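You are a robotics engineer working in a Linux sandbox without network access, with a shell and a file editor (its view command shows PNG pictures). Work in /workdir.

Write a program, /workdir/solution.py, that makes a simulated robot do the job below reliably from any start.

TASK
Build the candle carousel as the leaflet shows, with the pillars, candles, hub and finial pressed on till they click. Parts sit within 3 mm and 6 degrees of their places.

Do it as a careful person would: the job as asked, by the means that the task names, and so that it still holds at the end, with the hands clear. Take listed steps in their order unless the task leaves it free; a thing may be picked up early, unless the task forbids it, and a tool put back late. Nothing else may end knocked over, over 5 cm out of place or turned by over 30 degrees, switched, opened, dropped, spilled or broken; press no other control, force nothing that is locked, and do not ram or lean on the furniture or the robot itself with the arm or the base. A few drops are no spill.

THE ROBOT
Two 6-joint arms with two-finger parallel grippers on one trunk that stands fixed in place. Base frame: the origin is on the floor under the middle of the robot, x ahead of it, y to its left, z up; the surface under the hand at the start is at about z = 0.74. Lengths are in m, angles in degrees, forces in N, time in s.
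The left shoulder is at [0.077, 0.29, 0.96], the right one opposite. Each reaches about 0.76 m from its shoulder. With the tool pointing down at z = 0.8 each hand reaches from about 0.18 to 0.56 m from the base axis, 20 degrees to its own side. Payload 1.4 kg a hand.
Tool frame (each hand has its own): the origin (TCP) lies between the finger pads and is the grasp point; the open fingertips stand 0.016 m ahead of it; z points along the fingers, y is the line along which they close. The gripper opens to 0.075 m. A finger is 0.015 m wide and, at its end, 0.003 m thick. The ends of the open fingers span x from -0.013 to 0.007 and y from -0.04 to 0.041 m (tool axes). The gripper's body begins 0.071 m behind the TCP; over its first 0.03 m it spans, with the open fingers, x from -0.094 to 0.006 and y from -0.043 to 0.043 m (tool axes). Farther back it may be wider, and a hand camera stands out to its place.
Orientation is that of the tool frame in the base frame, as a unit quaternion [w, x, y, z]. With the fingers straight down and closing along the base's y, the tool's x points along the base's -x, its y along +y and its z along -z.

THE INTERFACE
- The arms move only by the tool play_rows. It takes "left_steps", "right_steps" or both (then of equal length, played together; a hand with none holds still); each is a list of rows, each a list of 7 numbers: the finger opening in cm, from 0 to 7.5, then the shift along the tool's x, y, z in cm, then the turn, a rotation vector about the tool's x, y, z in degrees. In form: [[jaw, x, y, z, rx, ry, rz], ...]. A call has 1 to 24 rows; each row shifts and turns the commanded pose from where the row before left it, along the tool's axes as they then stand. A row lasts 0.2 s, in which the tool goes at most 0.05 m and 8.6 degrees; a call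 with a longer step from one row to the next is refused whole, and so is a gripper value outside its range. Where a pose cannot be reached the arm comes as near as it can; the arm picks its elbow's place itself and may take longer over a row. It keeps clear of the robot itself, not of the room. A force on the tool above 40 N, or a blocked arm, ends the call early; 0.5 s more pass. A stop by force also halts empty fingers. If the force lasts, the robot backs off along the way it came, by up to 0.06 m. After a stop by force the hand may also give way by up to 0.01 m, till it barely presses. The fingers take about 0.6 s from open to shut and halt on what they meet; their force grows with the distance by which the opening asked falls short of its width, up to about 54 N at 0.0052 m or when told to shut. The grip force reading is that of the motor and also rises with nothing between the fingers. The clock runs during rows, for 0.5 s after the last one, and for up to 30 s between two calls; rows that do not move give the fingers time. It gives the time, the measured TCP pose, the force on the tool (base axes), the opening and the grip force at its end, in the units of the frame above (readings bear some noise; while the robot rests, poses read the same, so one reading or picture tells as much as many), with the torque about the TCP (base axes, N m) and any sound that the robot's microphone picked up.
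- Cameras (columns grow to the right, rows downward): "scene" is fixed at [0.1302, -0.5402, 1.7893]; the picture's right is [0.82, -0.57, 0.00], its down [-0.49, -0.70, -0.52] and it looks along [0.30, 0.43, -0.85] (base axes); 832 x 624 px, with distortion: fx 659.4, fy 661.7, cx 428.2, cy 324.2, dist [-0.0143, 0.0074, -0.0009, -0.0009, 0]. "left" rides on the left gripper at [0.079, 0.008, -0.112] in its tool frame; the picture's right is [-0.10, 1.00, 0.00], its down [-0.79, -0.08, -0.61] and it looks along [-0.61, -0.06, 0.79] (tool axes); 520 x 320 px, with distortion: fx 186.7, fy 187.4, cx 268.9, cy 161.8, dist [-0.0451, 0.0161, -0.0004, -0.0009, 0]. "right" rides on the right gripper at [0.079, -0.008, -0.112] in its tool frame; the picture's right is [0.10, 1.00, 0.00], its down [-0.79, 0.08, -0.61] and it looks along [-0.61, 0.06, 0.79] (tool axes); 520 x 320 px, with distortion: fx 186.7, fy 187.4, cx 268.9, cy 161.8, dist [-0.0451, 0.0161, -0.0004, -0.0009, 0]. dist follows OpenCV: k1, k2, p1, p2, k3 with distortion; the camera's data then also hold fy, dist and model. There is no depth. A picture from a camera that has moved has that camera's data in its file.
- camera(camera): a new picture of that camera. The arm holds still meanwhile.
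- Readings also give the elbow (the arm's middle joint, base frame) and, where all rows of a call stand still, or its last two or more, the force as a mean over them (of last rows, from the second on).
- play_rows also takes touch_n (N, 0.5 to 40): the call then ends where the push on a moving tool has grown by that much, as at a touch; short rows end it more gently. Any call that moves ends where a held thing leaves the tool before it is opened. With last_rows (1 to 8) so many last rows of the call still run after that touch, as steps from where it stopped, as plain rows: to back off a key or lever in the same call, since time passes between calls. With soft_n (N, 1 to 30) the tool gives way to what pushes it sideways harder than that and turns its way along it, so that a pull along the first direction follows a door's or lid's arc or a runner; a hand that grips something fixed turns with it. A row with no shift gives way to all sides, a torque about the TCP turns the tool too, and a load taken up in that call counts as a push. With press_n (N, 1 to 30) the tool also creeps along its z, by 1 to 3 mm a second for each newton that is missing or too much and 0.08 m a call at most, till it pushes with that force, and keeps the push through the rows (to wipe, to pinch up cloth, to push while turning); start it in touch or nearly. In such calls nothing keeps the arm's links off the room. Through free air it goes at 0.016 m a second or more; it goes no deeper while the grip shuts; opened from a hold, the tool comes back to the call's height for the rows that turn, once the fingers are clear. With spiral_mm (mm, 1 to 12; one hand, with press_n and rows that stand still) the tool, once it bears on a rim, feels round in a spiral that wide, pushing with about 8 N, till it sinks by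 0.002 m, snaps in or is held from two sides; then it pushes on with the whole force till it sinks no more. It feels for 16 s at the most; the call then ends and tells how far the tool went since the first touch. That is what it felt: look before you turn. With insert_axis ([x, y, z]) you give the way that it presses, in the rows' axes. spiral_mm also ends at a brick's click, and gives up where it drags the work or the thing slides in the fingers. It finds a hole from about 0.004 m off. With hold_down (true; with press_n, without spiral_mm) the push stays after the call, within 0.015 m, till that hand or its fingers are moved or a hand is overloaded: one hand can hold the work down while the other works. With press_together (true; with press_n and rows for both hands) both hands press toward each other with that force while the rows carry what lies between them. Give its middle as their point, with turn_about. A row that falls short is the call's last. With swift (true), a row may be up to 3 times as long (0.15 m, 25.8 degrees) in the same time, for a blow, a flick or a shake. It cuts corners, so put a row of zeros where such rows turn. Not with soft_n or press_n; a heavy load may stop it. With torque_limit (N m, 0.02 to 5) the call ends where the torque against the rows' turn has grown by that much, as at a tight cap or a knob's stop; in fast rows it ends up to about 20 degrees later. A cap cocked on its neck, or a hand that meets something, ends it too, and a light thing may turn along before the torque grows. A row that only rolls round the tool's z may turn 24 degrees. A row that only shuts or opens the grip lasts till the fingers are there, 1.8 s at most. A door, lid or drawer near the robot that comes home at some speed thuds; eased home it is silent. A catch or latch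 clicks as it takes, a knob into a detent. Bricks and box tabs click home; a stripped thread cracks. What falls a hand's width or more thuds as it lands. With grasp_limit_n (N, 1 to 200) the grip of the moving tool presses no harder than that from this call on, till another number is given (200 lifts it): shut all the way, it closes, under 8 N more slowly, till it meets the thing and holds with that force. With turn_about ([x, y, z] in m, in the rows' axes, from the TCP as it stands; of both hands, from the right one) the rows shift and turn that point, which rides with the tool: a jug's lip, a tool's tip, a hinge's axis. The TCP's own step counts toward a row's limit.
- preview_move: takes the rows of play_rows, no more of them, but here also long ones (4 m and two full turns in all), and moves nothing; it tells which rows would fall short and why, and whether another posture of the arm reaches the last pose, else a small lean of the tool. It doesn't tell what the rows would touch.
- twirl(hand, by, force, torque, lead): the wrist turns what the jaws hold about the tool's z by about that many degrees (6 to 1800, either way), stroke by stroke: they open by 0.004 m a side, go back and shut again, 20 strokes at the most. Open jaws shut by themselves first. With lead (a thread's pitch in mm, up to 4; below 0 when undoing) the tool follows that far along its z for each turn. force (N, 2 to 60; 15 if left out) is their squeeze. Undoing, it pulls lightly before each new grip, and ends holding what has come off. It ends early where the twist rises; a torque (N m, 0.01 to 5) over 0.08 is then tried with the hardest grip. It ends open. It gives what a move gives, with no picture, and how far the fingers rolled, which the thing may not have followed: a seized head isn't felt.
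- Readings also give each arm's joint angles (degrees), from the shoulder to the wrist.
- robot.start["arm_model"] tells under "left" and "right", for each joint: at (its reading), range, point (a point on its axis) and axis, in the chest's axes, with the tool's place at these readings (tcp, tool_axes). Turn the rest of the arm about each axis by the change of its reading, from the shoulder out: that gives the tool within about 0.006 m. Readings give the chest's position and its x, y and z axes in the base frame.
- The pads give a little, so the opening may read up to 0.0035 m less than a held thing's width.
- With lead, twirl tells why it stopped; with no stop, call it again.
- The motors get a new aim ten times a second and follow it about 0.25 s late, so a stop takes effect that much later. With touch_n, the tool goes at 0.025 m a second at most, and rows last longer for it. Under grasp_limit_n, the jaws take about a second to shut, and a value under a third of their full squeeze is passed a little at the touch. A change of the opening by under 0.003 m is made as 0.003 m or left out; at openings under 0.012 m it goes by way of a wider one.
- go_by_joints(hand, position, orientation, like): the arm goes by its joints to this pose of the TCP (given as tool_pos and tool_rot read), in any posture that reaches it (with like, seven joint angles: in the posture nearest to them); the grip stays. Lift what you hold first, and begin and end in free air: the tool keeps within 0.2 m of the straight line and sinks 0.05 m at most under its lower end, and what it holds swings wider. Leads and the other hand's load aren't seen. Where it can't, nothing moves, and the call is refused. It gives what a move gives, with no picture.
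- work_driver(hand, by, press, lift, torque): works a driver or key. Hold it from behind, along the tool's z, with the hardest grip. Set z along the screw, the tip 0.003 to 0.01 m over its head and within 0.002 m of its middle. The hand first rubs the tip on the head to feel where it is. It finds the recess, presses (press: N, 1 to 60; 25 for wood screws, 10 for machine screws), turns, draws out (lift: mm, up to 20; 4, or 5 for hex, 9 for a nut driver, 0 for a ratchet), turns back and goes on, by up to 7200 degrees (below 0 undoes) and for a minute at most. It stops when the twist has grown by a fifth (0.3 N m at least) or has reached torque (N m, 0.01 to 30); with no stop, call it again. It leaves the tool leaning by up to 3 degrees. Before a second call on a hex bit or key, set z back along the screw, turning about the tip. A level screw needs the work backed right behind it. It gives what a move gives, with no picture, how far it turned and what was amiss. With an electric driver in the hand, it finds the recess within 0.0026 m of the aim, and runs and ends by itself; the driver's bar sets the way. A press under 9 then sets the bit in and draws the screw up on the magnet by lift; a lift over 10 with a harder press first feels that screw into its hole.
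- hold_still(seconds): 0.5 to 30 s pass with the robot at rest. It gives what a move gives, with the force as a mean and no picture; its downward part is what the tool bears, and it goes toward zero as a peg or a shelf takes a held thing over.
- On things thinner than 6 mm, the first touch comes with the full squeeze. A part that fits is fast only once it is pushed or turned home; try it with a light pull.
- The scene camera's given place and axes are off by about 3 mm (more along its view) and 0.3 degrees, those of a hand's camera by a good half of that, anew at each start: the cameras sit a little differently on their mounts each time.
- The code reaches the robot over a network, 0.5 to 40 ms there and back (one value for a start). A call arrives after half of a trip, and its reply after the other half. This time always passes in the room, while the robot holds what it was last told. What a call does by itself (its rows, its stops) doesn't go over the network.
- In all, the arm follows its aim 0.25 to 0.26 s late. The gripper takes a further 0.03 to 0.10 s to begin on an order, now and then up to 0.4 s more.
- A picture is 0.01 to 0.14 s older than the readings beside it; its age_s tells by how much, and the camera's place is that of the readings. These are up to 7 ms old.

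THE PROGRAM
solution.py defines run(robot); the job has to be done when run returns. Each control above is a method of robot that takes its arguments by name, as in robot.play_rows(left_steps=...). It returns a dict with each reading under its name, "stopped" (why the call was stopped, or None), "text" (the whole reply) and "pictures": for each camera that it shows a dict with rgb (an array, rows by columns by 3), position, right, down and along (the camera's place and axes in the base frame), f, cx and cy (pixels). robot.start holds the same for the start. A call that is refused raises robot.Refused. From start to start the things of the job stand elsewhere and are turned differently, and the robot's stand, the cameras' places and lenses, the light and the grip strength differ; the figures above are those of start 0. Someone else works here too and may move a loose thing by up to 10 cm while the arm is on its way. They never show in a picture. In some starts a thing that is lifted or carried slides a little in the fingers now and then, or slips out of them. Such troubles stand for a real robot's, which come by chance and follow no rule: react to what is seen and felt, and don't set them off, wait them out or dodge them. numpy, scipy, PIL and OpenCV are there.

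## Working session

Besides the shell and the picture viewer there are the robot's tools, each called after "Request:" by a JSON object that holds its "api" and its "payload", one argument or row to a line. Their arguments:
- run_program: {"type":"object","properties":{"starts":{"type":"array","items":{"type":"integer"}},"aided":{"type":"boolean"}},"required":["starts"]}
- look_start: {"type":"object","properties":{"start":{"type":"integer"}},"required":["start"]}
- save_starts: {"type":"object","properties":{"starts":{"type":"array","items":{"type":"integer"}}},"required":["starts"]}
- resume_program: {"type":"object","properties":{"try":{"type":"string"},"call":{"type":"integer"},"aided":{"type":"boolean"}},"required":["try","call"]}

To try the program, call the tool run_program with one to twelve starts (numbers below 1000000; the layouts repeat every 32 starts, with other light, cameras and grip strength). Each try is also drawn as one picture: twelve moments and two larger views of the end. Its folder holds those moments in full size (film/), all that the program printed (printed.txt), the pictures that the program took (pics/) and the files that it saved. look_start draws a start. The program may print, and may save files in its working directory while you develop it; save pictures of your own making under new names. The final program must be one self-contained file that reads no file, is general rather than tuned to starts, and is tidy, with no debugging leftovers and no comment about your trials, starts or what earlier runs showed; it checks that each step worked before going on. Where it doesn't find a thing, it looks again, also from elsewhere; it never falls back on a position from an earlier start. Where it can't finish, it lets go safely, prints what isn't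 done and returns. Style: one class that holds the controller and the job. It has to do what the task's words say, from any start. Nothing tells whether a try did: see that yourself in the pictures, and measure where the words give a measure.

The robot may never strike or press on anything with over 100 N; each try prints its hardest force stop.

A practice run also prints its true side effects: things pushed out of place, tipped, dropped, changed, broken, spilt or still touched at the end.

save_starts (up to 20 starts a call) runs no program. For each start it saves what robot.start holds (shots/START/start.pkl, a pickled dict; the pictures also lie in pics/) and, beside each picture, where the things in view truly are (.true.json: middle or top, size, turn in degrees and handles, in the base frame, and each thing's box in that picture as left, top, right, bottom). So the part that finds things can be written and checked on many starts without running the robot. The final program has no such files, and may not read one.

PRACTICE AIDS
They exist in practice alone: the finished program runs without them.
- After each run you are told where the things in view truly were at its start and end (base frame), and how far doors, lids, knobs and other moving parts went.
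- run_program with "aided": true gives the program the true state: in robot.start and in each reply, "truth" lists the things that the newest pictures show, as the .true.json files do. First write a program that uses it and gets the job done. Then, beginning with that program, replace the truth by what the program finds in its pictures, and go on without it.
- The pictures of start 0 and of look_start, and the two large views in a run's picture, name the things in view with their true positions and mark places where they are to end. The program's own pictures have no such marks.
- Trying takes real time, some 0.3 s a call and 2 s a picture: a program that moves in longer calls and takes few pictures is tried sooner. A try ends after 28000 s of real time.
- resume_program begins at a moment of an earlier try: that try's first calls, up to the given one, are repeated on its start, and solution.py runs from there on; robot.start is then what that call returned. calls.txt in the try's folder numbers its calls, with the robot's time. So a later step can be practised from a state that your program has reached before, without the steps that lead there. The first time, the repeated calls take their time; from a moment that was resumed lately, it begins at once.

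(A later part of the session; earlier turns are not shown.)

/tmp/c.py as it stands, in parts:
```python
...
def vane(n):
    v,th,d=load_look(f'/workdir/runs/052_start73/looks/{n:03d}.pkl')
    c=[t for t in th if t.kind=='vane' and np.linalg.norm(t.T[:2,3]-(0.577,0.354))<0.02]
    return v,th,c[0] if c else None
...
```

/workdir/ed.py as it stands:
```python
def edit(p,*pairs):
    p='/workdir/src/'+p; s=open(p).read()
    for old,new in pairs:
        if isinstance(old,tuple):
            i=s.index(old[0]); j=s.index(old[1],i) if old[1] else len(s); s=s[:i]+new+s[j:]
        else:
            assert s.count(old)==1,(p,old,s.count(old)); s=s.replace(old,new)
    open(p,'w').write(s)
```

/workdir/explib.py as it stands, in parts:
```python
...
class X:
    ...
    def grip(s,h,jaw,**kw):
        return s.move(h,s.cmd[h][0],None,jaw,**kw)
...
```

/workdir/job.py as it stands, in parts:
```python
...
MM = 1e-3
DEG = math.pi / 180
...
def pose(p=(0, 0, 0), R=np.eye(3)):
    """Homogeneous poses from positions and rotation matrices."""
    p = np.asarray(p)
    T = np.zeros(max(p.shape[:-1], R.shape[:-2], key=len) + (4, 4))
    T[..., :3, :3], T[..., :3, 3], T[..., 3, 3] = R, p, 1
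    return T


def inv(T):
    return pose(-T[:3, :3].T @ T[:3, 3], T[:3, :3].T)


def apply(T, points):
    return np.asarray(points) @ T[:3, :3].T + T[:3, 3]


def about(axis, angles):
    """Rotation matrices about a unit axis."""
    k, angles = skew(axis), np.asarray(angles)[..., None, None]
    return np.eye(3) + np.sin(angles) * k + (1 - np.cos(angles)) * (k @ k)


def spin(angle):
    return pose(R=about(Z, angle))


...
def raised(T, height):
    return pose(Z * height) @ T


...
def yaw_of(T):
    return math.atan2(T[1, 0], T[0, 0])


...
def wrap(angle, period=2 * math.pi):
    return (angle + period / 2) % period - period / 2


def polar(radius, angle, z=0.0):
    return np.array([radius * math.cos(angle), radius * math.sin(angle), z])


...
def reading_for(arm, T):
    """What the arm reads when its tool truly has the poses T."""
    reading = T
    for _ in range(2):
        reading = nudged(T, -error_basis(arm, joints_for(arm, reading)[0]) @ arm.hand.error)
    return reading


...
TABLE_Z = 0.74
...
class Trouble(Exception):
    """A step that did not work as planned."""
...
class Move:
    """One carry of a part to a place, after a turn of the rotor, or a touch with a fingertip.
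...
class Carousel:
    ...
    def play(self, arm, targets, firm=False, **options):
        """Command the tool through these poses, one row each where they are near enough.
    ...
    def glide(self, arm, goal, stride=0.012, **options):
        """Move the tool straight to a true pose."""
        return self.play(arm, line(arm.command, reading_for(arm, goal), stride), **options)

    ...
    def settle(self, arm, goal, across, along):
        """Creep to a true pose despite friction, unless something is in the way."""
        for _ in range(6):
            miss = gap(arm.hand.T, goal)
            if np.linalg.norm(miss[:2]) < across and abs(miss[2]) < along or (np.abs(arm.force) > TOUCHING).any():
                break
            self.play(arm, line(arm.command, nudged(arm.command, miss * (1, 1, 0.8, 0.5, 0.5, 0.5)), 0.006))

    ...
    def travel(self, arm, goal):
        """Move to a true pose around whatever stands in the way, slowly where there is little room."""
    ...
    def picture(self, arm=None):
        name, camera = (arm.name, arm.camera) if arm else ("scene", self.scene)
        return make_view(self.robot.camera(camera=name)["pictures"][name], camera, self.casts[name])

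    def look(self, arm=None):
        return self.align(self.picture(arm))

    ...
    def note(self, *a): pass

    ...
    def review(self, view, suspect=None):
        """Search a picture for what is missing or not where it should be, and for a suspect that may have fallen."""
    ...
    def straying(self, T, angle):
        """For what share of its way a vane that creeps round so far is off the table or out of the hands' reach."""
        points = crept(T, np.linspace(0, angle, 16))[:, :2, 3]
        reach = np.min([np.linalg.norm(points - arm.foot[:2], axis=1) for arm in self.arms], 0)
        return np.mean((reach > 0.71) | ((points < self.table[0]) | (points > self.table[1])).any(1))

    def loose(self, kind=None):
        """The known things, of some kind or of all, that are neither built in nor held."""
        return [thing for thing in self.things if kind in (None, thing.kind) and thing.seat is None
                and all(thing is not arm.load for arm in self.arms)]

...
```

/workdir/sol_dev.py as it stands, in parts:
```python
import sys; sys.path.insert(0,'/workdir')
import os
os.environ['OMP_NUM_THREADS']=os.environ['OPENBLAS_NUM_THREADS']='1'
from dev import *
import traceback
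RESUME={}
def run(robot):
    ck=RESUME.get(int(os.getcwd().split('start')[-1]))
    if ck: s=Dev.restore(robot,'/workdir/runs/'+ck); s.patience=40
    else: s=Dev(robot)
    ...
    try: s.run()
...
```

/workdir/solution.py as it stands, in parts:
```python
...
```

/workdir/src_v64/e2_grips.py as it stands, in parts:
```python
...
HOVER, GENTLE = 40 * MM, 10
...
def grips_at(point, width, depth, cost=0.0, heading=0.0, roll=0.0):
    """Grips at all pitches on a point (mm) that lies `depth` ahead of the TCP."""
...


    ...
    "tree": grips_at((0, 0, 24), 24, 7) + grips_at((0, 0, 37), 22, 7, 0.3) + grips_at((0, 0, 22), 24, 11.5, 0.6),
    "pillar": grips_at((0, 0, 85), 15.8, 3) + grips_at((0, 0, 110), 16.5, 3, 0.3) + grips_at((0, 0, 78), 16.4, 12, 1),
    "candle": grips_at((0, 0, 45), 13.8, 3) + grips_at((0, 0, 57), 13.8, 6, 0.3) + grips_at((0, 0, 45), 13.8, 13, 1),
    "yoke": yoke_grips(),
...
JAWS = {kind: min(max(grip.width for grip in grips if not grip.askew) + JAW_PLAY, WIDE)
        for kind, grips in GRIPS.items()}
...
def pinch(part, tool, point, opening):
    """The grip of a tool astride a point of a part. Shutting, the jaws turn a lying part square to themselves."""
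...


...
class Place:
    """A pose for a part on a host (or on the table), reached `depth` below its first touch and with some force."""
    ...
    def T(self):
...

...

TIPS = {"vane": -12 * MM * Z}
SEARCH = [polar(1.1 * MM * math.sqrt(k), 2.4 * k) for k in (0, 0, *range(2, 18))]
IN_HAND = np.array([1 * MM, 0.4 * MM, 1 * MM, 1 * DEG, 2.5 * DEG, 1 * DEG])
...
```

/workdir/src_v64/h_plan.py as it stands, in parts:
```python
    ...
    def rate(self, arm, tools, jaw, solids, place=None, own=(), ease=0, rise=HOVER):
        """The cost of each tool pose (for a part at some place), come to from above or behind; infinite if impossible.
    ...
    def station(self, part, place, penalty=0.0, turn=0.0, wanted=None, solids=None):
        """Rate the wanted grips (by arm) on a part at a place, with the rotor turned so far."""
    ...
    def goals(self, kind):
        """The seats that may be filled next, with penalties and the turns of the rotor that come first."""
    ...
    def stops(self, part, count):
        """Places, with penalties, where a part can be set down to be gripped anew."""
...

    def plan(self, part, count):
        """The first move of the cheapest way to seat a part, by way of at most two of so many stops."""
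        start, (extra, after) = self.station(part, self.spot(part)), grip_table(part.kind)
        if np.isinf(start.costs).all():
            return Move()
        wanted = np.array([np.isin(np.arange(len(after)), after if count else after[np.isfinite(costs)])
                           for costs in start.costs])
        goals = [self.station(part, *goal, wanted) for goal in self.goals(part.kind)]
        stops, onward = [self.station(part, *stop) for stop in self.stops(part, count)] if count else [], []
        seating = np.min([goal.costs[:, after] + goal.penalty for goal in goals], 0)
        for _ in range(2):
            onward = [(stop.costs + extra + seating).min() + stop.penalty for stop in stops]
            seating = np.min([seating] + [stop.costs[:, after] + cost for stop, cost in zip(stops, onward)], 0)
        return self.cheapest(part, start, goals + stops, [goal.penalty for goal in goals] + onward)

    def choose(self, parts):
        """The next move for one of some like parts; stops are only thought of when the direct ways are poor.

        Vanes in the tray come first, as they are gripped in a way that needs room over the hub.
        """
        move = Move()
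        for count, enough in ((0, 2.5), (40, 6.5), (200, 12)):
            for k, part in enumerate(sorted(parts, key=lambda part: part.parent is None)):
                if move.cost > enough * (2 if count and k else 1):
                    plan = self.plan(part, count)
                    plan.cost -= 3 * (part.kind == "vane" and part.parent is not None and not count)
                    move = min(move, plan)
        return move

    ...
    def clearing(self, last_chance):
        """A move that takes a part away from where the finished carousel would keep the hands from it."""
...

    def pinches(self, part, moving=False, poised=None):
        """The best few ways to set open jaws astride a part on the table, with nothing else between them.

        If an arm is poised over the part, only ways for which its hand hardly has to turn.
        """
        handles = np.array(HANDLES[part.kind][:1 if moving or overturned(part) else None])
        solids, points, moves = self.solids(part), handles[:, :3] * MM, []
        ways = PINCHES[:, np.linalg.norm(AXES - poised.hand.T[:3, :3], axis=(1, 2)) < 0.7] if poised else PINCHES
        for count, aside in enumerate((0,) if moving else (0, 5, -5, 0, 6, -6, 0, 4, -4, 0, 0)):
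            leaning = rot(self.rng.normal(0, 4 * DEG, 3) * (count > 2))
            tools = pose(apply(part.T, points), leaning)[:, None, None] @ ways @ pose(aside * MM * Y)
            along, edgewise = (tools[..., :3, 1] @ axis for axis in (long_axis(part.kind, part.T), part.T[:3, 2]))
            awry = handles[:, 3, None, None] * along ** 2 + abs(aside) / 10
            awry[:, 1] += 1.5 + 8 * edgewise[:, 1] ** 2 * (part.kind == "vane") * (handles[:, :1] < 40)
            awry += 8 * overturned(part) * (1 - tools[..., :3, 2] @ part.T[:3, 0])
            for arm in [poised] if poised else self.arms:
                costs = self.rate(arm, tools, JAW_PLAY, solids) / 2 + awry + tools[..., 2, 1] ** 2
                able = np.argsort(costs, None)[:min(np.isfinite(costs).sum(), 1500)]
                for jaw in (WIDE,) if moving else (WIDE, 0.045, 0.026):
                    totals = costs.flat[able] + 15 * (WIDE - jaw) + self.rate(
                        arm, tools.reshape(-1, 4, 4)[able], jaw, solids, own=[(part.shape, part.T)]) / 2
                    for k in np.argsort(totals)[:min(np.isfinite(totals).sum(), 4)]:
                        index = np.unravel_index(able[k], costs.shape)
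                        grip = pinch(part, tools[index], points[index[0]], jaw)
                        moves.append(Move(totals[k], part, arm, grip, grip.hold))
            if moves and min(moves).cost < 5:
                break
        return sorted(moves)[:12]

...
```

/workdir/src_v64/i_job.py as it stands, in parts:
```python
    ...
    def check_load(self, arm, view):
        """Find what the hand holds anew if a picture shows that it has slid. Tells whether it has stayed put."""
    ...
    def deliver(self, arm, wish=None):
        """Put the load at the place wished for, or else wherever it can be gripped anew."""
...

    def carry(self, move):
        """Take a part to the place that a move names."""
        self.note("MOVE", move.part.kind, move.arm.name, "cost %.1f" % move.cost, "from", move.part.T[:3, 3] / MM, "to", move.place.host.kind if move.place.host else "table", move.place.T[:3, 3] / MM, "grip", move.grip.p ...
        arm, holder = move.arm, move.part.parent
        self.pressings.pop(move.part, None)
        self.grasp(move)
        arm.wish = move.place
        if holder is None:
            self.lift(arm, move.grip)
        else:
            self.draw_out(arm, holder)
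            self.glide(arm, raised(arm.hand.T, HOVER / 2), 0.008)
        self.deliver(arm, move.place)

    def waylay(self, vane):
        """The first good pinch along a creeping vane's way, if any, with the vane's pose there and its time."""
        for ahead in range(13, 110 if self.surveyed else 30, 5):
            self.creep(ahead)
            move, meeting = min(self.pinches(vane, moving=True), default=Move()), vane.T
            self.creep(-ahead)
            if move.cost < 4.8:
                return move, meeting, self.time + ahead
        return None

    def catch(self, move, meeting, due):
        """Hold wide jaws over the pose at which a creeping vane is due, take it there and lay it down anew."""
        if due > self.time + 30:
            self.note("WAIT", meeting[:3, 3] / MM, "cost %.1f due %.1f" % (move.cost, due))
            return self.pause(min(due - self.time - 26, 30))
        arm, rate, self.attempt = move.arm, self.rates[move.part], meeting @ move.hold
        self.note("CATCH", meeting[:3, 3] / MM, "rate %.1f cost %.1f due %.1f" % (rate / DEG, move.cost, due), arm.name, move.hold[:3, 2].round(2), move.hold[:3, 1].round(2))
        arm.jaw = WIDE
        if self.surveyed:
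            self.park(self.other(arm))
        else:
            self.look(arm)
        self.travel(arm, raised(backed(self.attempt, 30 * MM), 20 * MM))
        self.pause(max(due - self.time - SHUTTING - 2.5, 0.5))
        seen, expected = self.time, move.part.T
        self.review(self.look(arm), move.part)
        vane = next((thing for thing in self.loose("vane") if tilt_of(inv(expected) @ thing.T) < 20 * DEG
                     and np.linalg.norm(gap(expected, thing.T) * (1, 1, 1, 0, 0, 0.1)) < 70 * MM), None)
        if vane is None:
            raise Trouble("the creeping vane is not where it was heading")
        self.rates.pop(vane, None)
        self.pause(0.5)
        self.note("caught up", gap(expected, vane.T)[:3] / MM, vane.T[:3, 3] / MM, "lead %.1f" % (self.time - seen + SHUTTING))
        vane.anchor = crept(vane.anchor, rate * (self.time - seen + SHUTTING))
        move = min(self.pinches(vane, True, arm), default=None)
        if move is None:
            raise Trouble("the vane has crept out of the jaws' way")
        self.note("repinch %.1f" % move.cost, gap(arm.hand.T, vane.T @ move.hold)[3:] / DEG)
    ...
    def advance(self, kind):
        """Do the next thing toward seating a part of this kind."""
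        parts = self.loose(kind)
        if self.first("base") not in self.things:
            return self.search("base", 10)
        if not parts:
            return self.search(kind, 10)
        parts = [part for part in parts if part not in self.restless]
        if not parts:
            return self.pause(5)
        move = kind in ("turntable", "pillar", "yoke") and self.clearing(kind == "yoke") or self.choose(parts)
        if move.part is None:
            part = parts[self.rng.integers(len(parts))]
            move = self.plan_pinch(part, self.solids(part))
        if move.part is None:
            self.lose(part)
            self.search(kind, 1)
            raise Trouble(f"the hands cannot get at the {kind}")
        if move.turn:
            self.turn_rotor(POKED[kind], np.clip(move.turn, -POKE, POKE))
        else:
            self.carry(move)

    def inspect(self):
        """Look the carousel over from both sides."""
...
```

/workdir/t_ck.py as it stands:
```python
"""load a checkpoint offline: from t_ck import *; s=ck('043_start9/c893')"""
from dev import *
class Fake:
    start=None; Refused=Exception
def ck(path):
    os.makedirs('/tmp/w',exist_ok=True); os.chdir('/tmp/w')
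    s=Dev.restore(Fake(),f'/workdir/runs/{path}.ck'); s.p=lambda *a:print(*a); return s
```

```bash
cd /workdir && cat ed.py && cat > /tmp/e1.py <<'E'
import sys; sys.path.insert(0,'/workdir')
from ed import edit
edit('e2_grips.py',
('''    "pillar": grips_at((0, 0, 85), 15.8, 3) + grips_at((0, 0, 110), 16.5, 3, 0.3) + grips_at((0, 0, 78), 16.4, 12, 1),
''','''    "pillar": (grips_at((0, 0, 85), 15.8, 3) + grips_at((0, 0, 110), 16.5, 3, 0.3) + grips_at((0, 0, 78), 16.4, 12, 1)
               + grips_at((0, 0, 132), 17.8, 3, 3)[13:21]),
'''),
('''TIPS = {"vane": -12 * MM * Z}
''','''# Poses of a pillar that serves as a rake, with its foot at the origin and leaning toward x.
RAKES = pose(R=about(Z, np.array([[-20], [0], [20]]) * DEG) @ about(Y, np.array([20, 32, 44]) * DEG)).reshape(-1, 4, 4)

TIPS = {"vane": -12 * MM * Z}
'''))
edit('h_plan.py',
('''    def plan(self, part, count):
        """The first move of the cheapest way to seat a part, by way of at most two of so many stops."""
''','''    def plan(self, part, count, goals):
        """The first move of the cheapest way to bring a part to a goal, by way of at most two of so many stops."""
'''),
('''        goals = [self.station(part, *goal, wanted) for goal in self.goals(part.kind)]
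''','''        goals = [self.station(part, *goal, wanted) for goal in goals]
'''),
('''    def choose(self, parts):
''','''    def choose(self, parts, goals):
'''),
('''                    plan = self.plan(part, count)
''','''                    plan = self.plan(part, count, goals)
'''),
('''    def pinches(self, part, moving=False, poised=None):
''','''    def sweep(self, vane):
        """Places on the table, with x toward the nearest arm, along which a rake swings a vane's bar toward it."""
        tip = apply(vane.T, 105 * MM * X) * (1, 1, 0)
        toward = min((arm.foot - tip for arm in self.arms), key=np.linalg.norm)
        heading = math.atan2(toward[1], toward[0])
        turn = wrap(yaw_of(vane.T) + math.pi - heading)
        angles = heading + np.copysign(np.linspace(abs(turn) + 25 * DEG, 35 * DEG, 24), turn)
        return pose([tip + polar(80 * MM, angle, TABLE_Z + 5 * MM) for angle in angles], about(Z, heading))

    def remote(self, vane):
        """Whether a vane has come to rest too far away for a good pinch."""
        return (vane.parent is None and vane not in self.restless and self.straying(vane.T, 0)
                and min(self.pinches(vane), default=Move()).cost > 6)

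    def pinches(self, part, moving=False, poised=None):
'''))
edit('i_job.py',
('''    def carry(self, move):
        """Take a part to the place that a move names."""
''','''    def take(self, move):
        """Grasp a part and bring it clear of what it stands in or lies on."""
'''),
('''            self.glide(arm, raised(arm.hand.T, HOVER / 2), 0.008)
        self.deliver(arm, move.place)
''','''            self.glide(arm, raised(arm.hand.T, HOVER / 2), 0.008)

    def rake(self, arm, vane):
        """Swing a vane's bar round with the foot of the pillar in the hand."""
        pillar, way = arm.load, self.sweep(vane)
        poses, solids = (RAKES[:, None] @ spin(np.arange(72) * 5 * DEG)).reshape(-1, 4, 4), self.solids(pillar)
        costs = sum(self.rate(arm, T @ poses @ inv(pillar.local), JAWS["pillar"], solids, ease=1) for T in way[::3])
        self.note("RAKE", vane.T[:3, 3] / MM, "cost %.1f" % costs.min(), (way[0] @ poses[costs.argmin()])[:3, 2].round(2))
        if np.isinf(costs.min()):
            raise Trouble("the pillar does not reach behind the vane")
        leaning = poses[costs.argmin()]
        self.travel(arm, raised(way[0] @ leaning @ inv(pillar.local), HOVER))
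        self.check_load(arm, self.picture(arm))
        tools = self.sweep(vane) @ leaning @ inv(pillar.local)
        self.glide(arm, tools[0], 0.008)
        self.settle(arm, tools[0], 3 * MM, 2 * MM)
        self.note("raking", pillar.T[:3, 3] / MM)
        self.play(arm, list(reading_for(arm, tools)))
        self.note("raked", pillar.T[:3, 3] / MM)
        self.glide(arm, raised(arm.hand.T, 2 * HOVER))
        self.review(self.look(arm))
        self.review(self.look())

    def fetch(self, vane):
        """Do the next thing toward raking a remote vane in. Tells whether there is a way."""
        farthest = min(self.sweep(vane), key=lambda T: T[:3, 0] @ T[:3, 3])
        places = [Place(None, farthest @ leaning) for leaning in RAKES]
        move = self.choose(self.loose("pillar"), [(place, 0.0, 0.0) for place in places])
        if move.place in places:
            self.take(replace(move, place=None))
            for _ in range(3):
                self.rake(move.arm, vane)
                if vane not in self.things or not self.remote(vane):
                    break
            self.deliver(move.arm)
        elif move.part:
            self.take(move)
            self.deliver(move.arm, move.place)
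        return move.part is not None
'''),
('''        move = kind in ("turntable", "pillar", "yoke") and self.clearing(kind == "yoke") or self.choose(parts)
''','''        if kind == "pillar" and self.setbacks < 4 and any(map(self.fetch, filter(self.remote, self.loose("vane")))):
            return None
        move = kind in ("turntable", "pillar", "yoke") and self.clearing(kind == "yoke")
        move = move or self.choose(parts, self.goals(kind))
'''),
('''        else:
            self.carry(move)
''','''        else:
            self.take(move)
            self.deliver(move.arm, move.place)
'''),
('"to", move.place.host.kind if move.place.host else "table", move.place.T[:3, 3] / MM,','"to", move.place and (move.place.host.kind if move.place.host else "table", move.place.T[:3, 3] / MM),'))
E
python3 /tmp/e1.py && python3 build.py && grep -n "STEP pillar" -B2 runs/064_start208/log.txt | head -4; grep -n "STEP pillar" -B2 runs/062_start105/log.txt | head -4;  grep -n "STEP pillar" -B2 runs/064_start217/log.txt | head -4; grep -n "STEP pillar" -B2 runs/053_start25/log.txt | head -4
```

```text
def edit(p,*pairs):
    p='/workdir/src/'+p; s=open(p).read()
    for old,new in pairs:
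        if isinstance(old,tuple):
            i=s.index(old[0]); j=s.index(old[1],i) if old[1] else len(s); s=s[:i]+new+s[j:]
        else:
            assert s.count(old)==1,(p,old,s.count(old)); s=s.replace(old,new)
    open(p,'w').write(s)
245-
246-[267] CHECKPOINT c170 call 170 real 399 robot 116
247:[267]    STEP pillar
--
197-
198-[294] CHECKPOINT c170 call 170 real 413 robot 137
199:[294]    STEP pillar
--
177-
178-[258] CHECKPOINT c166 call 166 real 377 robot 115
179:[258]    STEP pillar
--
162-
163-[231] CHECKPOINT c149 call 149 real 380 robot 120
164:[231]    STEP pillar
--
```

```bash
cd /workdir && export OMP_NUM_THREADS=1 && cat > t_rake.py <<'E'
from t_ck import *
for path in sys.argv[1:]:
    s=ck(path)
    for v in s.loose('vane'):
        t=time.time(); r=s.remote(v)
        if s.straying(v.T,0): print(path,v.T[:3,3]/MM,'yaw %.0f'%(yaw_of(v.T)/DEG),'remote',r,v in s.restless,min(s.pinches(v),default=Move()).cost,'%.1fs'%(time.time()-t))
        if r:
            t=time.time()
            far=min(s.sweep(v),key=lambda T:T[:3,0]@T[:3,3]); places=[Place(None,far@l) for l in RAKES]
            m=s.choose(s.loose('pillar'),[(p,0.,0.) for p in places])
            print('  far',far[:3,3]/MM,np.linalg.norm(far[:2,3]-s.arms[0].foot[:2]),m.cost,m.part and (m.arm.name,m.grip.point/MM,m.grip.hold[:3,2].round(2),m.place in places,m.place.T[:3,3]/MM,m.place.T[:3,2].round(2)),'%.1fs'%(time.time()-t))
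E
python3 t_rake.py 064_start208/c170 062_start105/c170 064_start217/c166 053_start25/c149
```

```text
064_start208/c170 [906.6 402.3 750.6] yaw -166 remote True False inf 0.7s
  far [885.6 381.3 745. ] 0.8297320912496636 1.13290284606996 ('left', array([  0.,   0., 110.]), array([ 0.8,  0. , -0.6]), True, array([885.6, 381.3, 745. ]), array([-0.7,  0.2,  0.7])) 1.1s
062_start105/c170 [848.  517.5 749.6] yaw -165 remote True False inf 0.8s
  far [823.7 515.1 745. ] 0.793399405942109 1.0906631631337864 ('left', array([  0.,   0., 110.]), array([ 0.8,  0. , -0.6]), True, array([823.7, 515.1, 745. ]), array([-0.6, -0.4,  0.7])) 0.6s
064_start217/c166 [797.8 359.2 751.4] yaw 94 remote True False inf 1.9s
  far [829.3 392.9 745. ] 0.7748690252417149 1.2686048796225482 ('left', array([  0.,   0., 110.]), array([ 0.8,  0. , -0.6]), True, array([829.3, 392.9, 745. ]), array([-0.7,  0.1,  0.7])) 0.7s
053_start25/c149 [814.2 351.5 751.3] yaw 96 remote True False inf 1.2s
  far [844.8 386.  745. ] 0.7894173056459017 1.021428002275408 ('left', array([  0.,   0., 110.]), array([ 0.6,  0. , -0.8]), True, array([844.8, 386. , 745. ]), array([-0.7,  0.1,  0.7])) 0.7s
```

```bash
cd /workdir && sed -i "s/^RESUME=.*/RESUME={208:'064_start208\/c170.ck',105:'062_start105\/c170.ck',217:'064_start217\/c166.ck',25:'053_start25\/c149.ck'}/" sol_dev.py && sed -i "s/^MAXTROUBLE,MAXREAL,STOPAT=.*/MAXTROUBLE,MAXREAL,STOPAT=36,3600,('candle',)/" dev.py && cp sol_dev.py solution.py
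```

```text
(no output)
```

Request:
{"api": "resume_program", "payload": {
  "try": "064_start208",
  "call": 170,
  "aided": true
}}

```text
start 208: the program ran to its end; ended at 507 s after 175 calls; force stops 0; side effects: none; picture: runs/065_start208/film.png
truly, at the start (base frame, m): carousel base middle [0.532, 0.021, 0.756], turned -85.0 degrees; turntable middle [0.427, -0.516, 0.83], turned -63.0 degrees; fir tree middle [0.311, -0.163, 0.771], turned -88.0 degrees; fir tree middle [0.354, 0.002, 0.771], turned 57.0 degrees; fir tree middle [0.317, -0.105, 0.771], turned 130.0 degrees; three-armed yoke middle [0.614, -0.341, 0.752], turned 21.0 degrees; vane middle [0.402, 0.351, 0.767], turned 9.0 degrees; vane middle [0.612, 0.457, 0.747], turned 54.0 degrees; vane middle [0.424, 0.203, 0.767], turned 9.0 degrees; vane middle [0.459, 0.504, 0.747], turned -21.0 degrees; vane middle [0.766, 0.301, 0.747], turned 90.0 degrees; vane middle [0.572, 0.225, 0.767], turned 9.0 degrees; pillar middle [0.473, -0.178, 0.825], turned -90.0 degrees; candle middle [0.418, -0.178, 0.783], turned -90.0 degrees; pillar middle [0.473, -0.23, 0.825], turned -90.0 degrees; candle middle [0.418, -0.23, 0.783], turned -90.0 degrees
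truly, at the end (base frame, m): carousel base middle [0.532, 0.022, 0.756], turned -85.0 degrees; turntable middle [0.532, 0.021, 0.844], turned 20.0 degrees; fir tree middle [0.498, 0.027, 0.801], turned -23.0 degrees; fir tree middle [0.544, -0.011, 0.801], turned 100.0 degrees; fir tree middle [0.554, 0.048, 0.801], turned 120.0 degrees; three-armed yoke middle [0.614, -0.341, 0.752], turned 21.0 degrees; vane middle [0.402, 0.351, 0.767], turned 9.0 degrees; vane middle [0.612, 0.457, 0.747], turned 54.0 degrees; vane middle [0.424, 0.203, 0.767], turned 9.0 degrees; vane middle [0.459, 0.504, 0.747], turned -21.0 degrees; vane middle [0.707, 0.4, 0.747], turned -47.0 degrees; vane middle [0.572, 0.225, 0.767], turned 9.0 degrees; pillar middle [0.605, 0.028, 0.823], turned -145.0 degrees; candle middle [0.419, -0.179, 0.783], turned -90.0 degrees; pillar middle [0.49, 0.081, 0.823], turned -13.0 degrees; candle middle [0.419, -0.231, 0.783], turned -90.0 degrees
HALT ('STEP', 'candle')
real 196s robot 507s clicks 3
```

```bash
cd /workdir && sed -n 1,75p runs/065_start208/log.txt | cut -c1-200
```

```text
[267] CHECKPOINT c170 call 170 real 0 robot 0
[267]    STEP pillar
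[267] LOOK 47 scene moved [ 0.2 -0.   0.1  0.   0.   0. ] 0.47s vane 0.00/66
[267]    DOUBT vane 0.56/57 0.51 1.00 [592.3 409.1 752. ]
[267]    DOUBT vane 0.57/20 0.05 0.69 [530.7 213.  764.7]
[267]    DOUBT vane 0.00/66 -0.01 1.00 [421.  517.2 751.7]
[267]    MOVE pillar left cost 1.1 from [ 482.2 -180.6  749. ] to None grip [  0.   0. 110.] [ 0.8  0.  -0.6]    [0. 1. 0.]
[277] LOOK 48 left moved [ 4.7  2.2  0.3  0.3 -0.2 -0.3] 0.48s 
[277]    DOUBT base 0.22/14 0.00 0.00 [541.3  17.4 740.3]
[277]    confirm pillar 0.92/194 True [-0.4 -0.3  0.1] [0.  0.  0.1]
[280] LOOK 49 left moved [ 1.4 -0.   0.1  0.1 -0.  -0.2] 0.51s 
[281]    shut 15.6 16.5 [-1.  -0.4  0.9]
[288] LOOK 50 left moved [-0.1  1.  -2.   0.4  0.1  0.1] 0.27s pill 0.80/200
[288]    DRAWN rack 0.89/534 [ 3.8 -1.7 32.8] [-1.  -0.8  0. ]
[289]    RAKE [906.6 402.3 750.6] cost 2.0 [-0.7  0.2  0.7]
[297] LOOK 51 left moved [-0.5  1.1  1.8  0.2 -0.2  0. ] 0.11s vane 0.08/70 pill 0.78/187
[297]    load 0.78/187
[299]    raking [886.5 360.3 746.1]
[304]    raked [740.2 420.  745.5]
[306] LOOK 52 left moved [ 0.  0.  0.  0. -0.  0.] 0.09s pill 0.79/188
[306] LOOK 53 scene moved [ 0.2 -0.1  0.1  0.   0.   0. ] 0.80s vane 0.00/73 pill 0.01/41
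[306]    DOUBT vane 0.00/73 -1.00 1.00 [906.6 402.3 750.5]
[306]    SIGHT vane 1.22 was 0.00 [681.3 432.6 751.4] False [-225.3   30.3    0.9]
[316] LOOK 54 left moved [ 4.5  2.6 -0.5  0.3 -0.2  0.3] 0.34s pill 0.75/149
[316]    load 0.75/149
[316] LOOK 55 scene moved [ 0.1 -0.   0.   0.   0.   0. ] 0.54s turn 0.34/45 vane 0.54/41 pill 0.42/35
[316]    DOUBT vane 0.54/41 0.24 0.98 [382.8 191.3 764.8]
[319] LOOK 56 left moved [ 1.4  0.7 -0.8  0.1  0.1 -0. ] 0.35s pill 0.73/142 cand 0.55/38
[319]    load 0.73/142
[330]    down 16 -3.1,3.4,1.2/0.0 -1.0,0.1,2.3/0.0 -1.4,1.4,-1.3/0.4 -0.2,-0.4,-2.3/0.2 0.1,0.5,-4.0/0.2 1.3,0.1,-4.1/0.1 0.0,1.0,-7.1/0.5
[330]    home [0.1 1.  1.4] [ 0.4  0.2 -0.1] soft 9.5
[332]    push 1.0 [-1.5 -1.7 -3.1] 0
[334] LOOK 57 left moved [ 0.   0.   0.   0.1  0.  -0.3] 0.27s cand 0.48/29
[334]    RELEASED pillar 0.94/134 [-0.1  0.  -0.7] tilt 0.1
[334]    DOUBT candle 0.48/29 0.10 0.43 [ 426.5 -233.6  745.9]

[334] CHECKPOINT c216 call 216 real 54 robot 43
[334]    STEP pillar
[334] LOOK 58 scene moved [ 0.1 -0.   0.   0.   0.   0. ] 0.56s turn 0.38/59 tree 0.27/24 tree 0.03/18 vane 0.36/55
[334]    pick turntable [0. 0. 0. 0. 0. 0.] 17.6 0 20
[334] LOOK 58 scene moved [ 0.1 -0.   0.   0.   0.   0. ] 0.52s turn 0.39/59 tree 0.28/23 tree 0.00/19 vane 0.36/55
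[334]    DOUBT tray 0.58/267 0.35 0.96 [445.9 276.5 739.7]
[334]    DOUBT vane 0.36/55 0.19 0.98 [382.7 191.3 764.9]
[334]    pick vane [0. 0. 0. 0. 0. 0.] 3 0 53
[334]    MOVE pillar left cost 1.9 from [ 482.5 -181.2  748.9] to ('base', array([614.3,  24.5, 746.3])) grip [ 0.  0. 85.] [ 0.8  0.  -0.6]    [0. 1. 0.]
[349] LOOK 60 left moved [ 2.1  1.4  1.4  0.  -0.2 -0.1] 0.29s 
[349]    confirm pillar 0.89/180 True [-0.1 -0.2  0.1] [ 0. -0. -0.]
[351] LOOK 61 left moved [-0.1 -0.2  0.5  0.1 -0.  -0.1] 0.45s 
[354]    shut 15.6 15.8 [ 0.5 -0.6  0.9]
[361] LOOK 62 left moved [-0.6  0.4 -1.5  0.2  0.1 -0.2] 0.37s pill 0.70/179
[361]    DRAWN rack 0.85/592 [ 5.7 -3.2 36.6] [-1.2 -0.9 -0.1]
[367] LOOK 63 left moved [ 0.4 -0.8 -0.2 -0.1  0.2 -0.2] 0.35s pill 0.71/184
[367]    load 0.71/184
[367] LOOK 64 scene moved [ 0.2 -0.1  0.   0.   0.   0. ] 0.79s vane 0.18/62
[367]    DOUBT vane 0.18/62 0.06 1.00 [420.9 517.5 751.6]
[370] LOOK 65 left moved [ 0.5 -0.1  0.8 -0.  -0.   0. ] 0.42s pill 0.70/182
[370]    load 0.70/182
[379]    down 12 -0.1,-0.1,0.1/0.0 0.4,-0.4,-0.5/0.0 0.8,-0.7,-0.4/0.0 0.4,-0.4,-1.5/0.4 0.3,-0.6,-1.4/0.4 0.2,-0.4,-1.8/0.9 0.6,-0.4,-1.9/1.3 0.0,-0.5,-2.7/1.7 -0.2,-0.3,-7.8/1.7
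[379]    home [-0.2 -0.2  1. ] [-0.2  0.3 -0. ] soft 8.0
[383]  play l 18 {'firm': True} at [613.5  24.2 833.4] w 15.6 heard: snap
[383]    push 13 [-0.6 -1.8 -0.7] 1
[385] LOOK 66 left moved [ 0.1 -0.2 -1.3 -0.   0.2 -0. ] 0.52s tree 0.32/25
[385]    RELEASED pillar 0.90/221 [-0.1  0.1  0.2] tilt 0.1

[385] CHECKPOINT c252 call 252 real 96 robot 76
[385]    STEP pillar
[385] LOOK 67 scene moved [ 0.1 -0.1  0.   0.   0.   0. ] 0.43s vane 0.00/65
[385]    DOUBT vane 0.58/57 0.52 1.00 [592.2 409.3 752. ]
[385]    DOUBT vane 0.00/65 -0.01 1.00 [420.9 517.6 751.6]
[385]    MOVE pillar right cost 0.5 from [ 482.3 -285.5  749.4] to ('base', array([511. , -48.4, 747.2])) grip [ 0.  0. 85.] [ 0.6  0.  -0.8]    [0. 1. 0.]
[398] LOOK 68 right moved [ 0.9 -0.5  0.7  0.  -0.3  0.1] 0.56s 
[398]    confirm pillar 0.80/165 True [-0.1 -0.2 -0.1] [-0.1 -0.   0.1]
[400] LOOK 69 right moved [ 0.2 -0.3  0.   0.1 -0.  -0.1] 0.68s 
[405]    shut 15.6 15.8 [ 0.5 -0.2  0.6]
```

View /workdir/runs/065_start208/film.png

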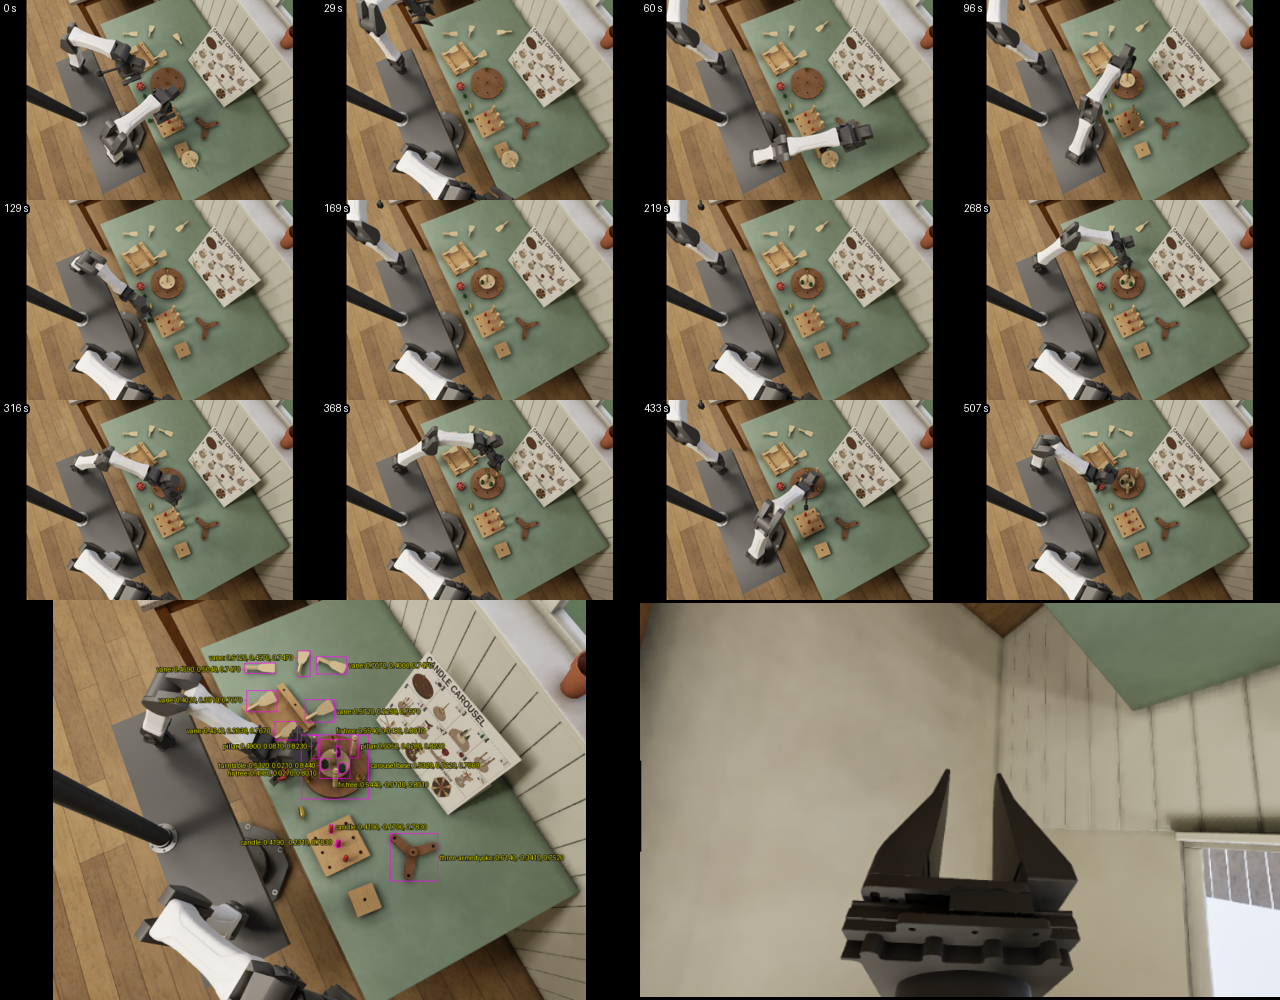

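```bash
cd /workdir && cat show.py t_at.py | head -50; cat src/d2_detect.py | sed -n 1,200p
```

```text
"""show.py run cols scale n[:kind[:width]] ... -> v/m.png (suffix r on n = raw)"""
from dev import *
import glob
_r=(sys.argv[1]+'.*').split('.'); run=glob.glob(f'/workdir/runs/{int(_r[0]):03d}_start{_r[1]}')[0]; cols=int(sys.argv[2]); sc=float(sys.argv[3]); ims=[]
for a in sys.argv[4:]:
    a=a.split(':'); raw=a[0].endswith('r'); v,th,d=load_look(f'{run}/looks/{int(a[0].rstrip("r")):03d}.pkl'); crop=None
    if len(a)>1:
        if a[1]=='tcp': p=min((H[:3,3] for H in d['hands']),key=lambda p:np.linalg.norm(project(v,p)-v.K[:2,2])+1000*np.linalg.norm(p-v.T[:3,3]))
        elif a[1] in 'LR': p=d['hands']['LR'.index(a[1])][:3,3]
        else:
            k=a[1].rstrip('0123456789'); t=[t for t in th if t.kind==k][int(a[1][len(k):] or 0)]; p=apply(t.T,t.shape.centre)
        crop=(*project(v,p),int(a[2]) if len(a)>2 else 120)
    im=draw(v,th,sc,crop,only=[] if raw else None); cv2.putText(im,a[0],(3,14),0,.5,(255,255,255)); ims.append(im)
tile(ims,cols)
"""t_at.py RUN.START cols scale width x y z n[r] ... : crops about a world point"""
from dev import *
import glob
_r=(sys.argv[1]+'.*').split('.'); run=glob.glob(f'/workdir/runs/{int(_r[0]):03d}_start{_r[1]}')[0]; cols=int(sys.argv[2]); sc=float(sys.argv[3]); w=int(sys.argv[4]); p=np.array(sys.argv[5:8],float)*MM; ims=[]
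for a in sys.argv[8:]:
    v,th,d=load_look(f'{run}/looks/{int(a.rstrip("r")):03d}.pkl')
    im=draw(v,th,sc,(*project(v,p),w),only=[] if a.endswith('r') else None); cv2.putText(im,a,(3,14),0,.5,(255,255,255)); ims.append(im)
tile(ims,cols)
from d_fit import *
# ---------------------------------------------------------------- searching pictures by colour

# A material, then means and spreads of log(red / green), log(green / blue) and log(green).
TINTS = [(TABLE, -0.18, 0.20, 4.95, 0.035, 0.04, 0.25), (TABLE, -0.16, 0.28, 4.5, 0.05, 0.07, 0.3),
         (PALE, 0.05, 0.29, 5.29, 0.035, 0.04, 0.2), (PALE, 0.11, 0.42, 4.9, 0.05, 0.09, 0.3),
         (TAN, 0.16, 0.42, 5.03, 0.035, 0.05, 0.2), (TAN, 0.21, 0.54, 4.45, 0.04, 0.07, 0.35),
         (BROWN, 0.27, 0.36, 4.58, 0.05, 0.06, 0.25), (BROWN, 0.33, 0.48, 4.05, 0.06, 0.08, 0.35),
         (RED, 0.55, 0.12, 4.6, 0.2, 0.08, 0.35), (RED, 1.0, 0.22, 3.8, 0.22, 0.08, 0.35),
         (BRASS, 0.3, 1.1, 4.35, 0.14, 0.28, 0.45), (GREEN, -0.44, 0.5, 4.15, 0.1, 0.12, 0.4),
         (DARK, 0, 0.12, 3.9, 0.05, 0.09, 0.6), (PAPER, 0.02, 0.14, 5.2, 0.035, 0.055, 0.25)]
ALL_ROUND = np.arange(24) * 15 * DEG
SYMMETRY = {"vane": ALL_ROUND[:1], "yoke": THIRDS, "base": THIRDS, "turntable": THIRDS, "hub": SIXTHS,
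            "tray": ALL_ROUND[::12], "block": ALL_ROUND[::6], "rack": ALL_ROUND[::12], "leaflet": ALL_ROUND[:1]}


def share_table():
    """For each colour, in steps of four, how much it tells for each material."""
    red, green, blue = np.log(np.mgrid[2:256:4, 2:256:4, 2:256:4].astype(np.float32) + 8)
    features = np.stack([red - green, green - blue, green], -1)
    table = np.zeros((64, 64, 64, len(COLOURS)), np.float32)
    for material, *numbers in TINTS:
        means, spreads = numbers[:3], numbers[3:]
        table[..., material] += np.exp(-0.5 * (((features - means) / spreads) ** 2).sum(-1)) / np.prod(spreads)
    return ((table / (table.sum(-1, keepdims=True) + 1)) ** 0.5).reshape(-1, len(COLOURS))


def resting(kind, roll, pitch):
    R = about(Y, pitch * DEG) @ about(X, roll * DEG)
    return pose(Z * (TABLE_Z - (SHAPES[kind].edge_points @ R[2]).min()), R)


SHARES = share_table()
# Roll and pitch in which things rest: as laid out, and after a fall.
RESTS = dict.fromkeys(SHAPES, [(0, 0)]) | {
    "turntable": [(0, 25), (0, 0)], "tree": [(0, 0), (0, 97.5), (0, 60)], "pillar": [(0, 90)], "candle": [(0, 90)],
    "finial": [(0, 85)], "vane": [(-30, 8), (0, 0), (-25, -6), (-25, 18)]}
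FALLS = {"turntable": [(0, 45), (0, 70), (0, 106)], "candle": [(0, 0)], "finial": [(0, 0)], "vane": [(-76, -5)],
         "hub": [(0, 56), (0, 90), (0, 155)], "yoke": [(160, 0), (180, 20)]}
SOCKETS = {kind: [("rack", pose(np.array([x, y, z]) * MM)) for x in rows for y in RACK_COLUMNS]
           for kind, rows, z in (("pillar", (-55, 55), 10), ("tree", (-55, 55), 10.7), ("candle", (0,), 6))}
SOCKETS["turntable"] = [("block", pose(Z * 4.5 * MM))]
SOCKETS["vane"] = [("tray", pose(np.array([*at, 24.3]) * MM) @ spin(a)) for at in TRAY_HOLES for a in ALL_ROUND[::6]]


def sunflower(count):
    """Points spread evenly over a disc of radius 1."""
    steps = np.arange(count) + 0.5
    return np.sqrt(steps / count)[:, None] * np.c_[np.cos(2.4 * steps), np.sin(2.4 * steps)]


HEIGHTS = np.linspace(-0.99, 0.99, 90)
DIRECTIONS = np.c_[unit(sunflower(len(HEIGHTS))) * np.sqrt(1 - HEIGHTS ** 2)[:, None], HEIGHTS]


def surface(kind):
    """Patches of a thing's outside: middles, materials, and the areas they show toward each of DIRECTIONS."""
    shape, hits = SHAPES[kind], []
    solids = [(shape, pose())] + [(SHAPES["candle"], at) for name, at in SOCKETS["candle"] if name == kind]
    for k, toward in enumerate(DIRECTIONS):
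        eye = shape.centre + 5 * toward
        rays = unit(shape.radius * sunflower(1200) @ swing(Z, toward)[:, :2].T - 5 * toward)
        depth, owner, material, _ = cast(solids, eye, rays)
        hits.append(np.c_[eye + np.minimum(depth, 9)[:, None] * rays, material, np.full(len(rays), k)][owner >= 0])
    hits, area = np.vstack(hits), math.pi * shape.radius ** 2 / 1200
    cells = np.c_[hits[:, :3] / math.sqrt(len(hits) * area / len(DIRECTIONS) / 40), hits[:, 3]].round()
    _, first, cell = np.unique(cells @ [1, 1e2, 1e4, 1e6], return_index=True, return_inverse=True)
    areas = np.zeros((len(DIRECTIONS), len(first)), np.float32)
    np.add.at(areas, (hits[:, 4].astype(int), cell), area)
    middles = np.stack([np.bincount(cell, column) for column in hits.T[:3]], 1) / np.bincount(cell)[:, None]
    return np.float32(middles), hits[first, 3].astype(int), areas


SURFACES = {kind: surface(kind) for kind in SHAPES}


def colour_codes(view):
    """Each pixel's row in SHARES."""
    if "codes" not in view.cache:
        view.cache["codes"] = (np.clip(view.image, 0, 255).astype(np.int32) >> 2) @ [4096, 64, 1]
    return view.cache["codes"]


@dataclass
class Canvas:
    """What the known things should look like in a picture, at half its resolution; DARK where it cannot be told."""
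    view: View
    rays: np.ndarray
    depth: np.ndarray
    material: np.ndarray


def make_canvas(view, things, table):
    pixels = np.mgrid[0.5:view.image.shape[1]:2, 0.5:view.image.shape[0]:2].T
    eye, rays = view.T[:3, 3], pixel_rays(view, pixels).reshape(*pixels.shape[:2], 3)
    depth = (TABLE_Z - eye[2]) / np.minimum(rays[..., 2], -1e-3)
    spots = eye[:2] + depth[..., None] * rays[..., :2]
    canvas = Canvas(view, rays, depth, np.where(((spots > table[0]) & (spots < table[1])).all(-1), TABLE, DARK))
    paint(canvas, things)
    return canvas


def paint(canvas, things):
    depth, _, material, _ = cast([(thing.shape, thing.T) for thing in things], canvas.view.T[:3, 3],
                                 canvas.rays.reshape(-1, 3))
    nearer = depth < canvas.depth.ravel()
    canvas.depth.ravel()[nearer] = depth[nearer]
    canvas.material.ravel()[nearer] = np.where(material > GREEN, DARK, material)[nearer]


def gains_at(canvas, u, v, material):
    """How much better these pixels fit a material than they fit what is known, and which of them can tell."""
    codes, known = colour_codes(canvas.view)[v, u], canvas.material[v >> 1, u >> 1]
    telling = known != DARK
    return (SHARES[codes, material] - SHARES[codes, known]) * telling, telling


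def colour_fit(canvas, kind, poses):
    """For each pose of a thing, in pixels: what it would gain, its area in sight, and its whole area."""
    points, materials, areas = SURFACES[kind]
    view, local = canvas.view, (inv(canvas.view.T) @ poses).astype(np.float32)
    x, y, z = spots = np.moveaxis(local[:, :3, :3] @ points.T + local[:, :3, 3:], 1, 0)
    toward = -unit((spots.mean(2).T[:, None] @ local[:, :3, :3])[:, 0])
    blend, depth = np.exp(40 * (toward @ np.float32(DIRECTIONS.T) - 1)), np.sqrt(x * x + y * y + z * z)
    area = blend / blend.sum(1, keepdims=True) @ areas * depth * float(view.K[0, 0]) ** 2 / np.maximum(z, 0.03) ** 3
    pixels = to_pixels(view, np.moveaxis(spots, 0, -1))
    inside = in_picture(view, pixels, 0)
    u, v = ((pixels[..., k] * inside + 0.5).astype(int) for k in (0, 1))
    gains, telling = gains_at(canvas, u, v, materials)
    seen = area * (inside & telling & (depth < canvas.depth[v >> 1, u >> 1] + 25 * MM))
    return (seen * gains).sum(1), seen.sum(1), area.sum(1)


def alike(kind, A, B):
    """Whether two poses of a thing are about the same, but for its symmetry."""
    probes = SHAPES[kind].edge_points[::len(SHAPES[kind].edge_points) // 8].T
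    apart = (A @ spin(SYMMETRY.get(kind, ALL_ROUND)) - B)[:, :3] @ np.vstack([probes, np.ones(probes.shape[1])])
    return np.linalg.norm(apart, axis=1).max(1).min() < 6 * MM + 0.1 * SHAPES[kind].radius


def main_material(kind):
    _, materials, areas = SURFACES[kind]
    return np.bincount(materials, areas.sum(0)).argmax()


def blobs(canvas, kind):
    """Patches of pixels, largest first, that have a thing's colour and are not accounted for."""
    rows, columns = np.ogrid[:canvas.view.image.shape[0], :canvas.view.image.shape[1]]
    gains = cv2.blur(gains_at(canvas, columns, rows, main_material(kind))[0], (3, 3))
    core = cv2.erode(gains, np.ones((2, 2))) > 0.5
    labels = cv2.connectedComponents(cv2.dilate(np.uint8(core), np.ones((3, 3))))[1] * core
    sizes = np.bincount(labels.ravel())[1:]
    for label in np.argsort(-sizes)[:10]:
        v, u = np.nonzero(labels == label + 1)
        area = sizes[label] * (np.median(canvas.depth[v >> 1, u >> 1]) / canvas.view.K[0, 0]) ** 2
        if area > 0.12 * SURFACES[kind][2].sum(1).mean():
            yield np.c_[u, v]


def guesses(canvas, kind, rests, perching, blob, rng):
    """Poses in which a thing that lies about would account for a patch of pixels."""
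    (points, materials, _), eye, count = SURFACES[kind], canvas.view.T[:3, 3], 700
    seeds, points = rng.choice(blob, count), points[materials == main_material(kind)]
    rays = pixel_rays(canvas.view, seeds)
    under = np.minimum(eye[2] + canvas.depth[seeds[:, 1] >> 1, seeds[:, 0] >> 1] * rays[:, 2] - TABLE_Z, 38 * MM)
    ways = rng.integers(len(rests), size=count)
    yaws = rng.uniform(-1, 1, count) * (0.3 if kind == "leaflet" else math.pi)
    poses = spin(yaws) @ np.array([resting(kind, *angles) for angles in rests])[ways]
    poses[:, 2, 3] += under * perching
    marks = np.einsum("nij,nj->ni", poses[:, :3, :3], rng.choice(points, count)) + poses[:, :3, 3]
    poses[:, :3, 3] += eye + rays * (marks[:, 2:] - eye[2]) / rays[:, 2:] - marks
    order = np.argsort(-colour_fit(canvas, kind, poses)[0])
    niches = np.unique((10 * ways + yaws // (math.pi / 4))[order], return_index=True)[1]
    poses = poses[order[np.union1d(np.sort(niches)[:20], range(6))]]
    size, centre = points.std(0).max() * 2, pose(points.mean(0))
    for scale in (0.3, 0.2, 0.14, 0.09, 0.06, 0.04, 0.025):
        steps = rng.normal(size=(len(poses), 12, 6)) * [size, size, 0, 0, 0, 1.5] * scale * (np.arange(12) > 0)[:, None]
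        trials = nudged((poses @ centre)[:, None], steps) @ inv(centre)
        gains = colour_fit(canvas, kind, trials.reshape(-1, 4, 4))[0].reshape(len(poses), -1)
        poses = trials[np.arange(len(poses)), gains.argmax(1)][np.argsort(-gains.max(1))[:max(10, len(poses) - 3)]]
    return list(poses)


FLAT = ("leaflet", "base", "tray", "rack", "block", "yoke", "hub")
PERCHING = ("vane", "tree", "pillar", "candle", "finial", "hub")
TURNS = {"base": np.arange(8, 120, 8), "tray": [90], "rack": [90], "turntable": np.arange(15, 120, 15), "hub": [20, 40]}


def turned_over(T):
    """The pose of a vane on the table that lies in the same place, but the other way up."""
    other = spin(yaw_of(T)) @ resting("vane", *((150, 3) if T[2, 2] > 0 else (-30, 8)))
    return pose((apply(T, SHAPES["vane"].centre) - apply(other, SHAPES["vane"].centre)) * (1, 1, 0)) @ other


def nearest_turn(T, near, turns):
    """Pose T spun as close to `near` as it gets: by one of some even turns, or by any angle if there are none."""
    turn = yaw_of(inv(T) @ near)
    return T @ spin(turn if turns is None else turn - wrap(turn, 2 * math.pi / len(turns)))
```

```bash
cd /workdir && python3 t_at.py 65.208 3 5 80 460 500 750 47 47r 58 67 53 64
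```

```text
(no output)
```

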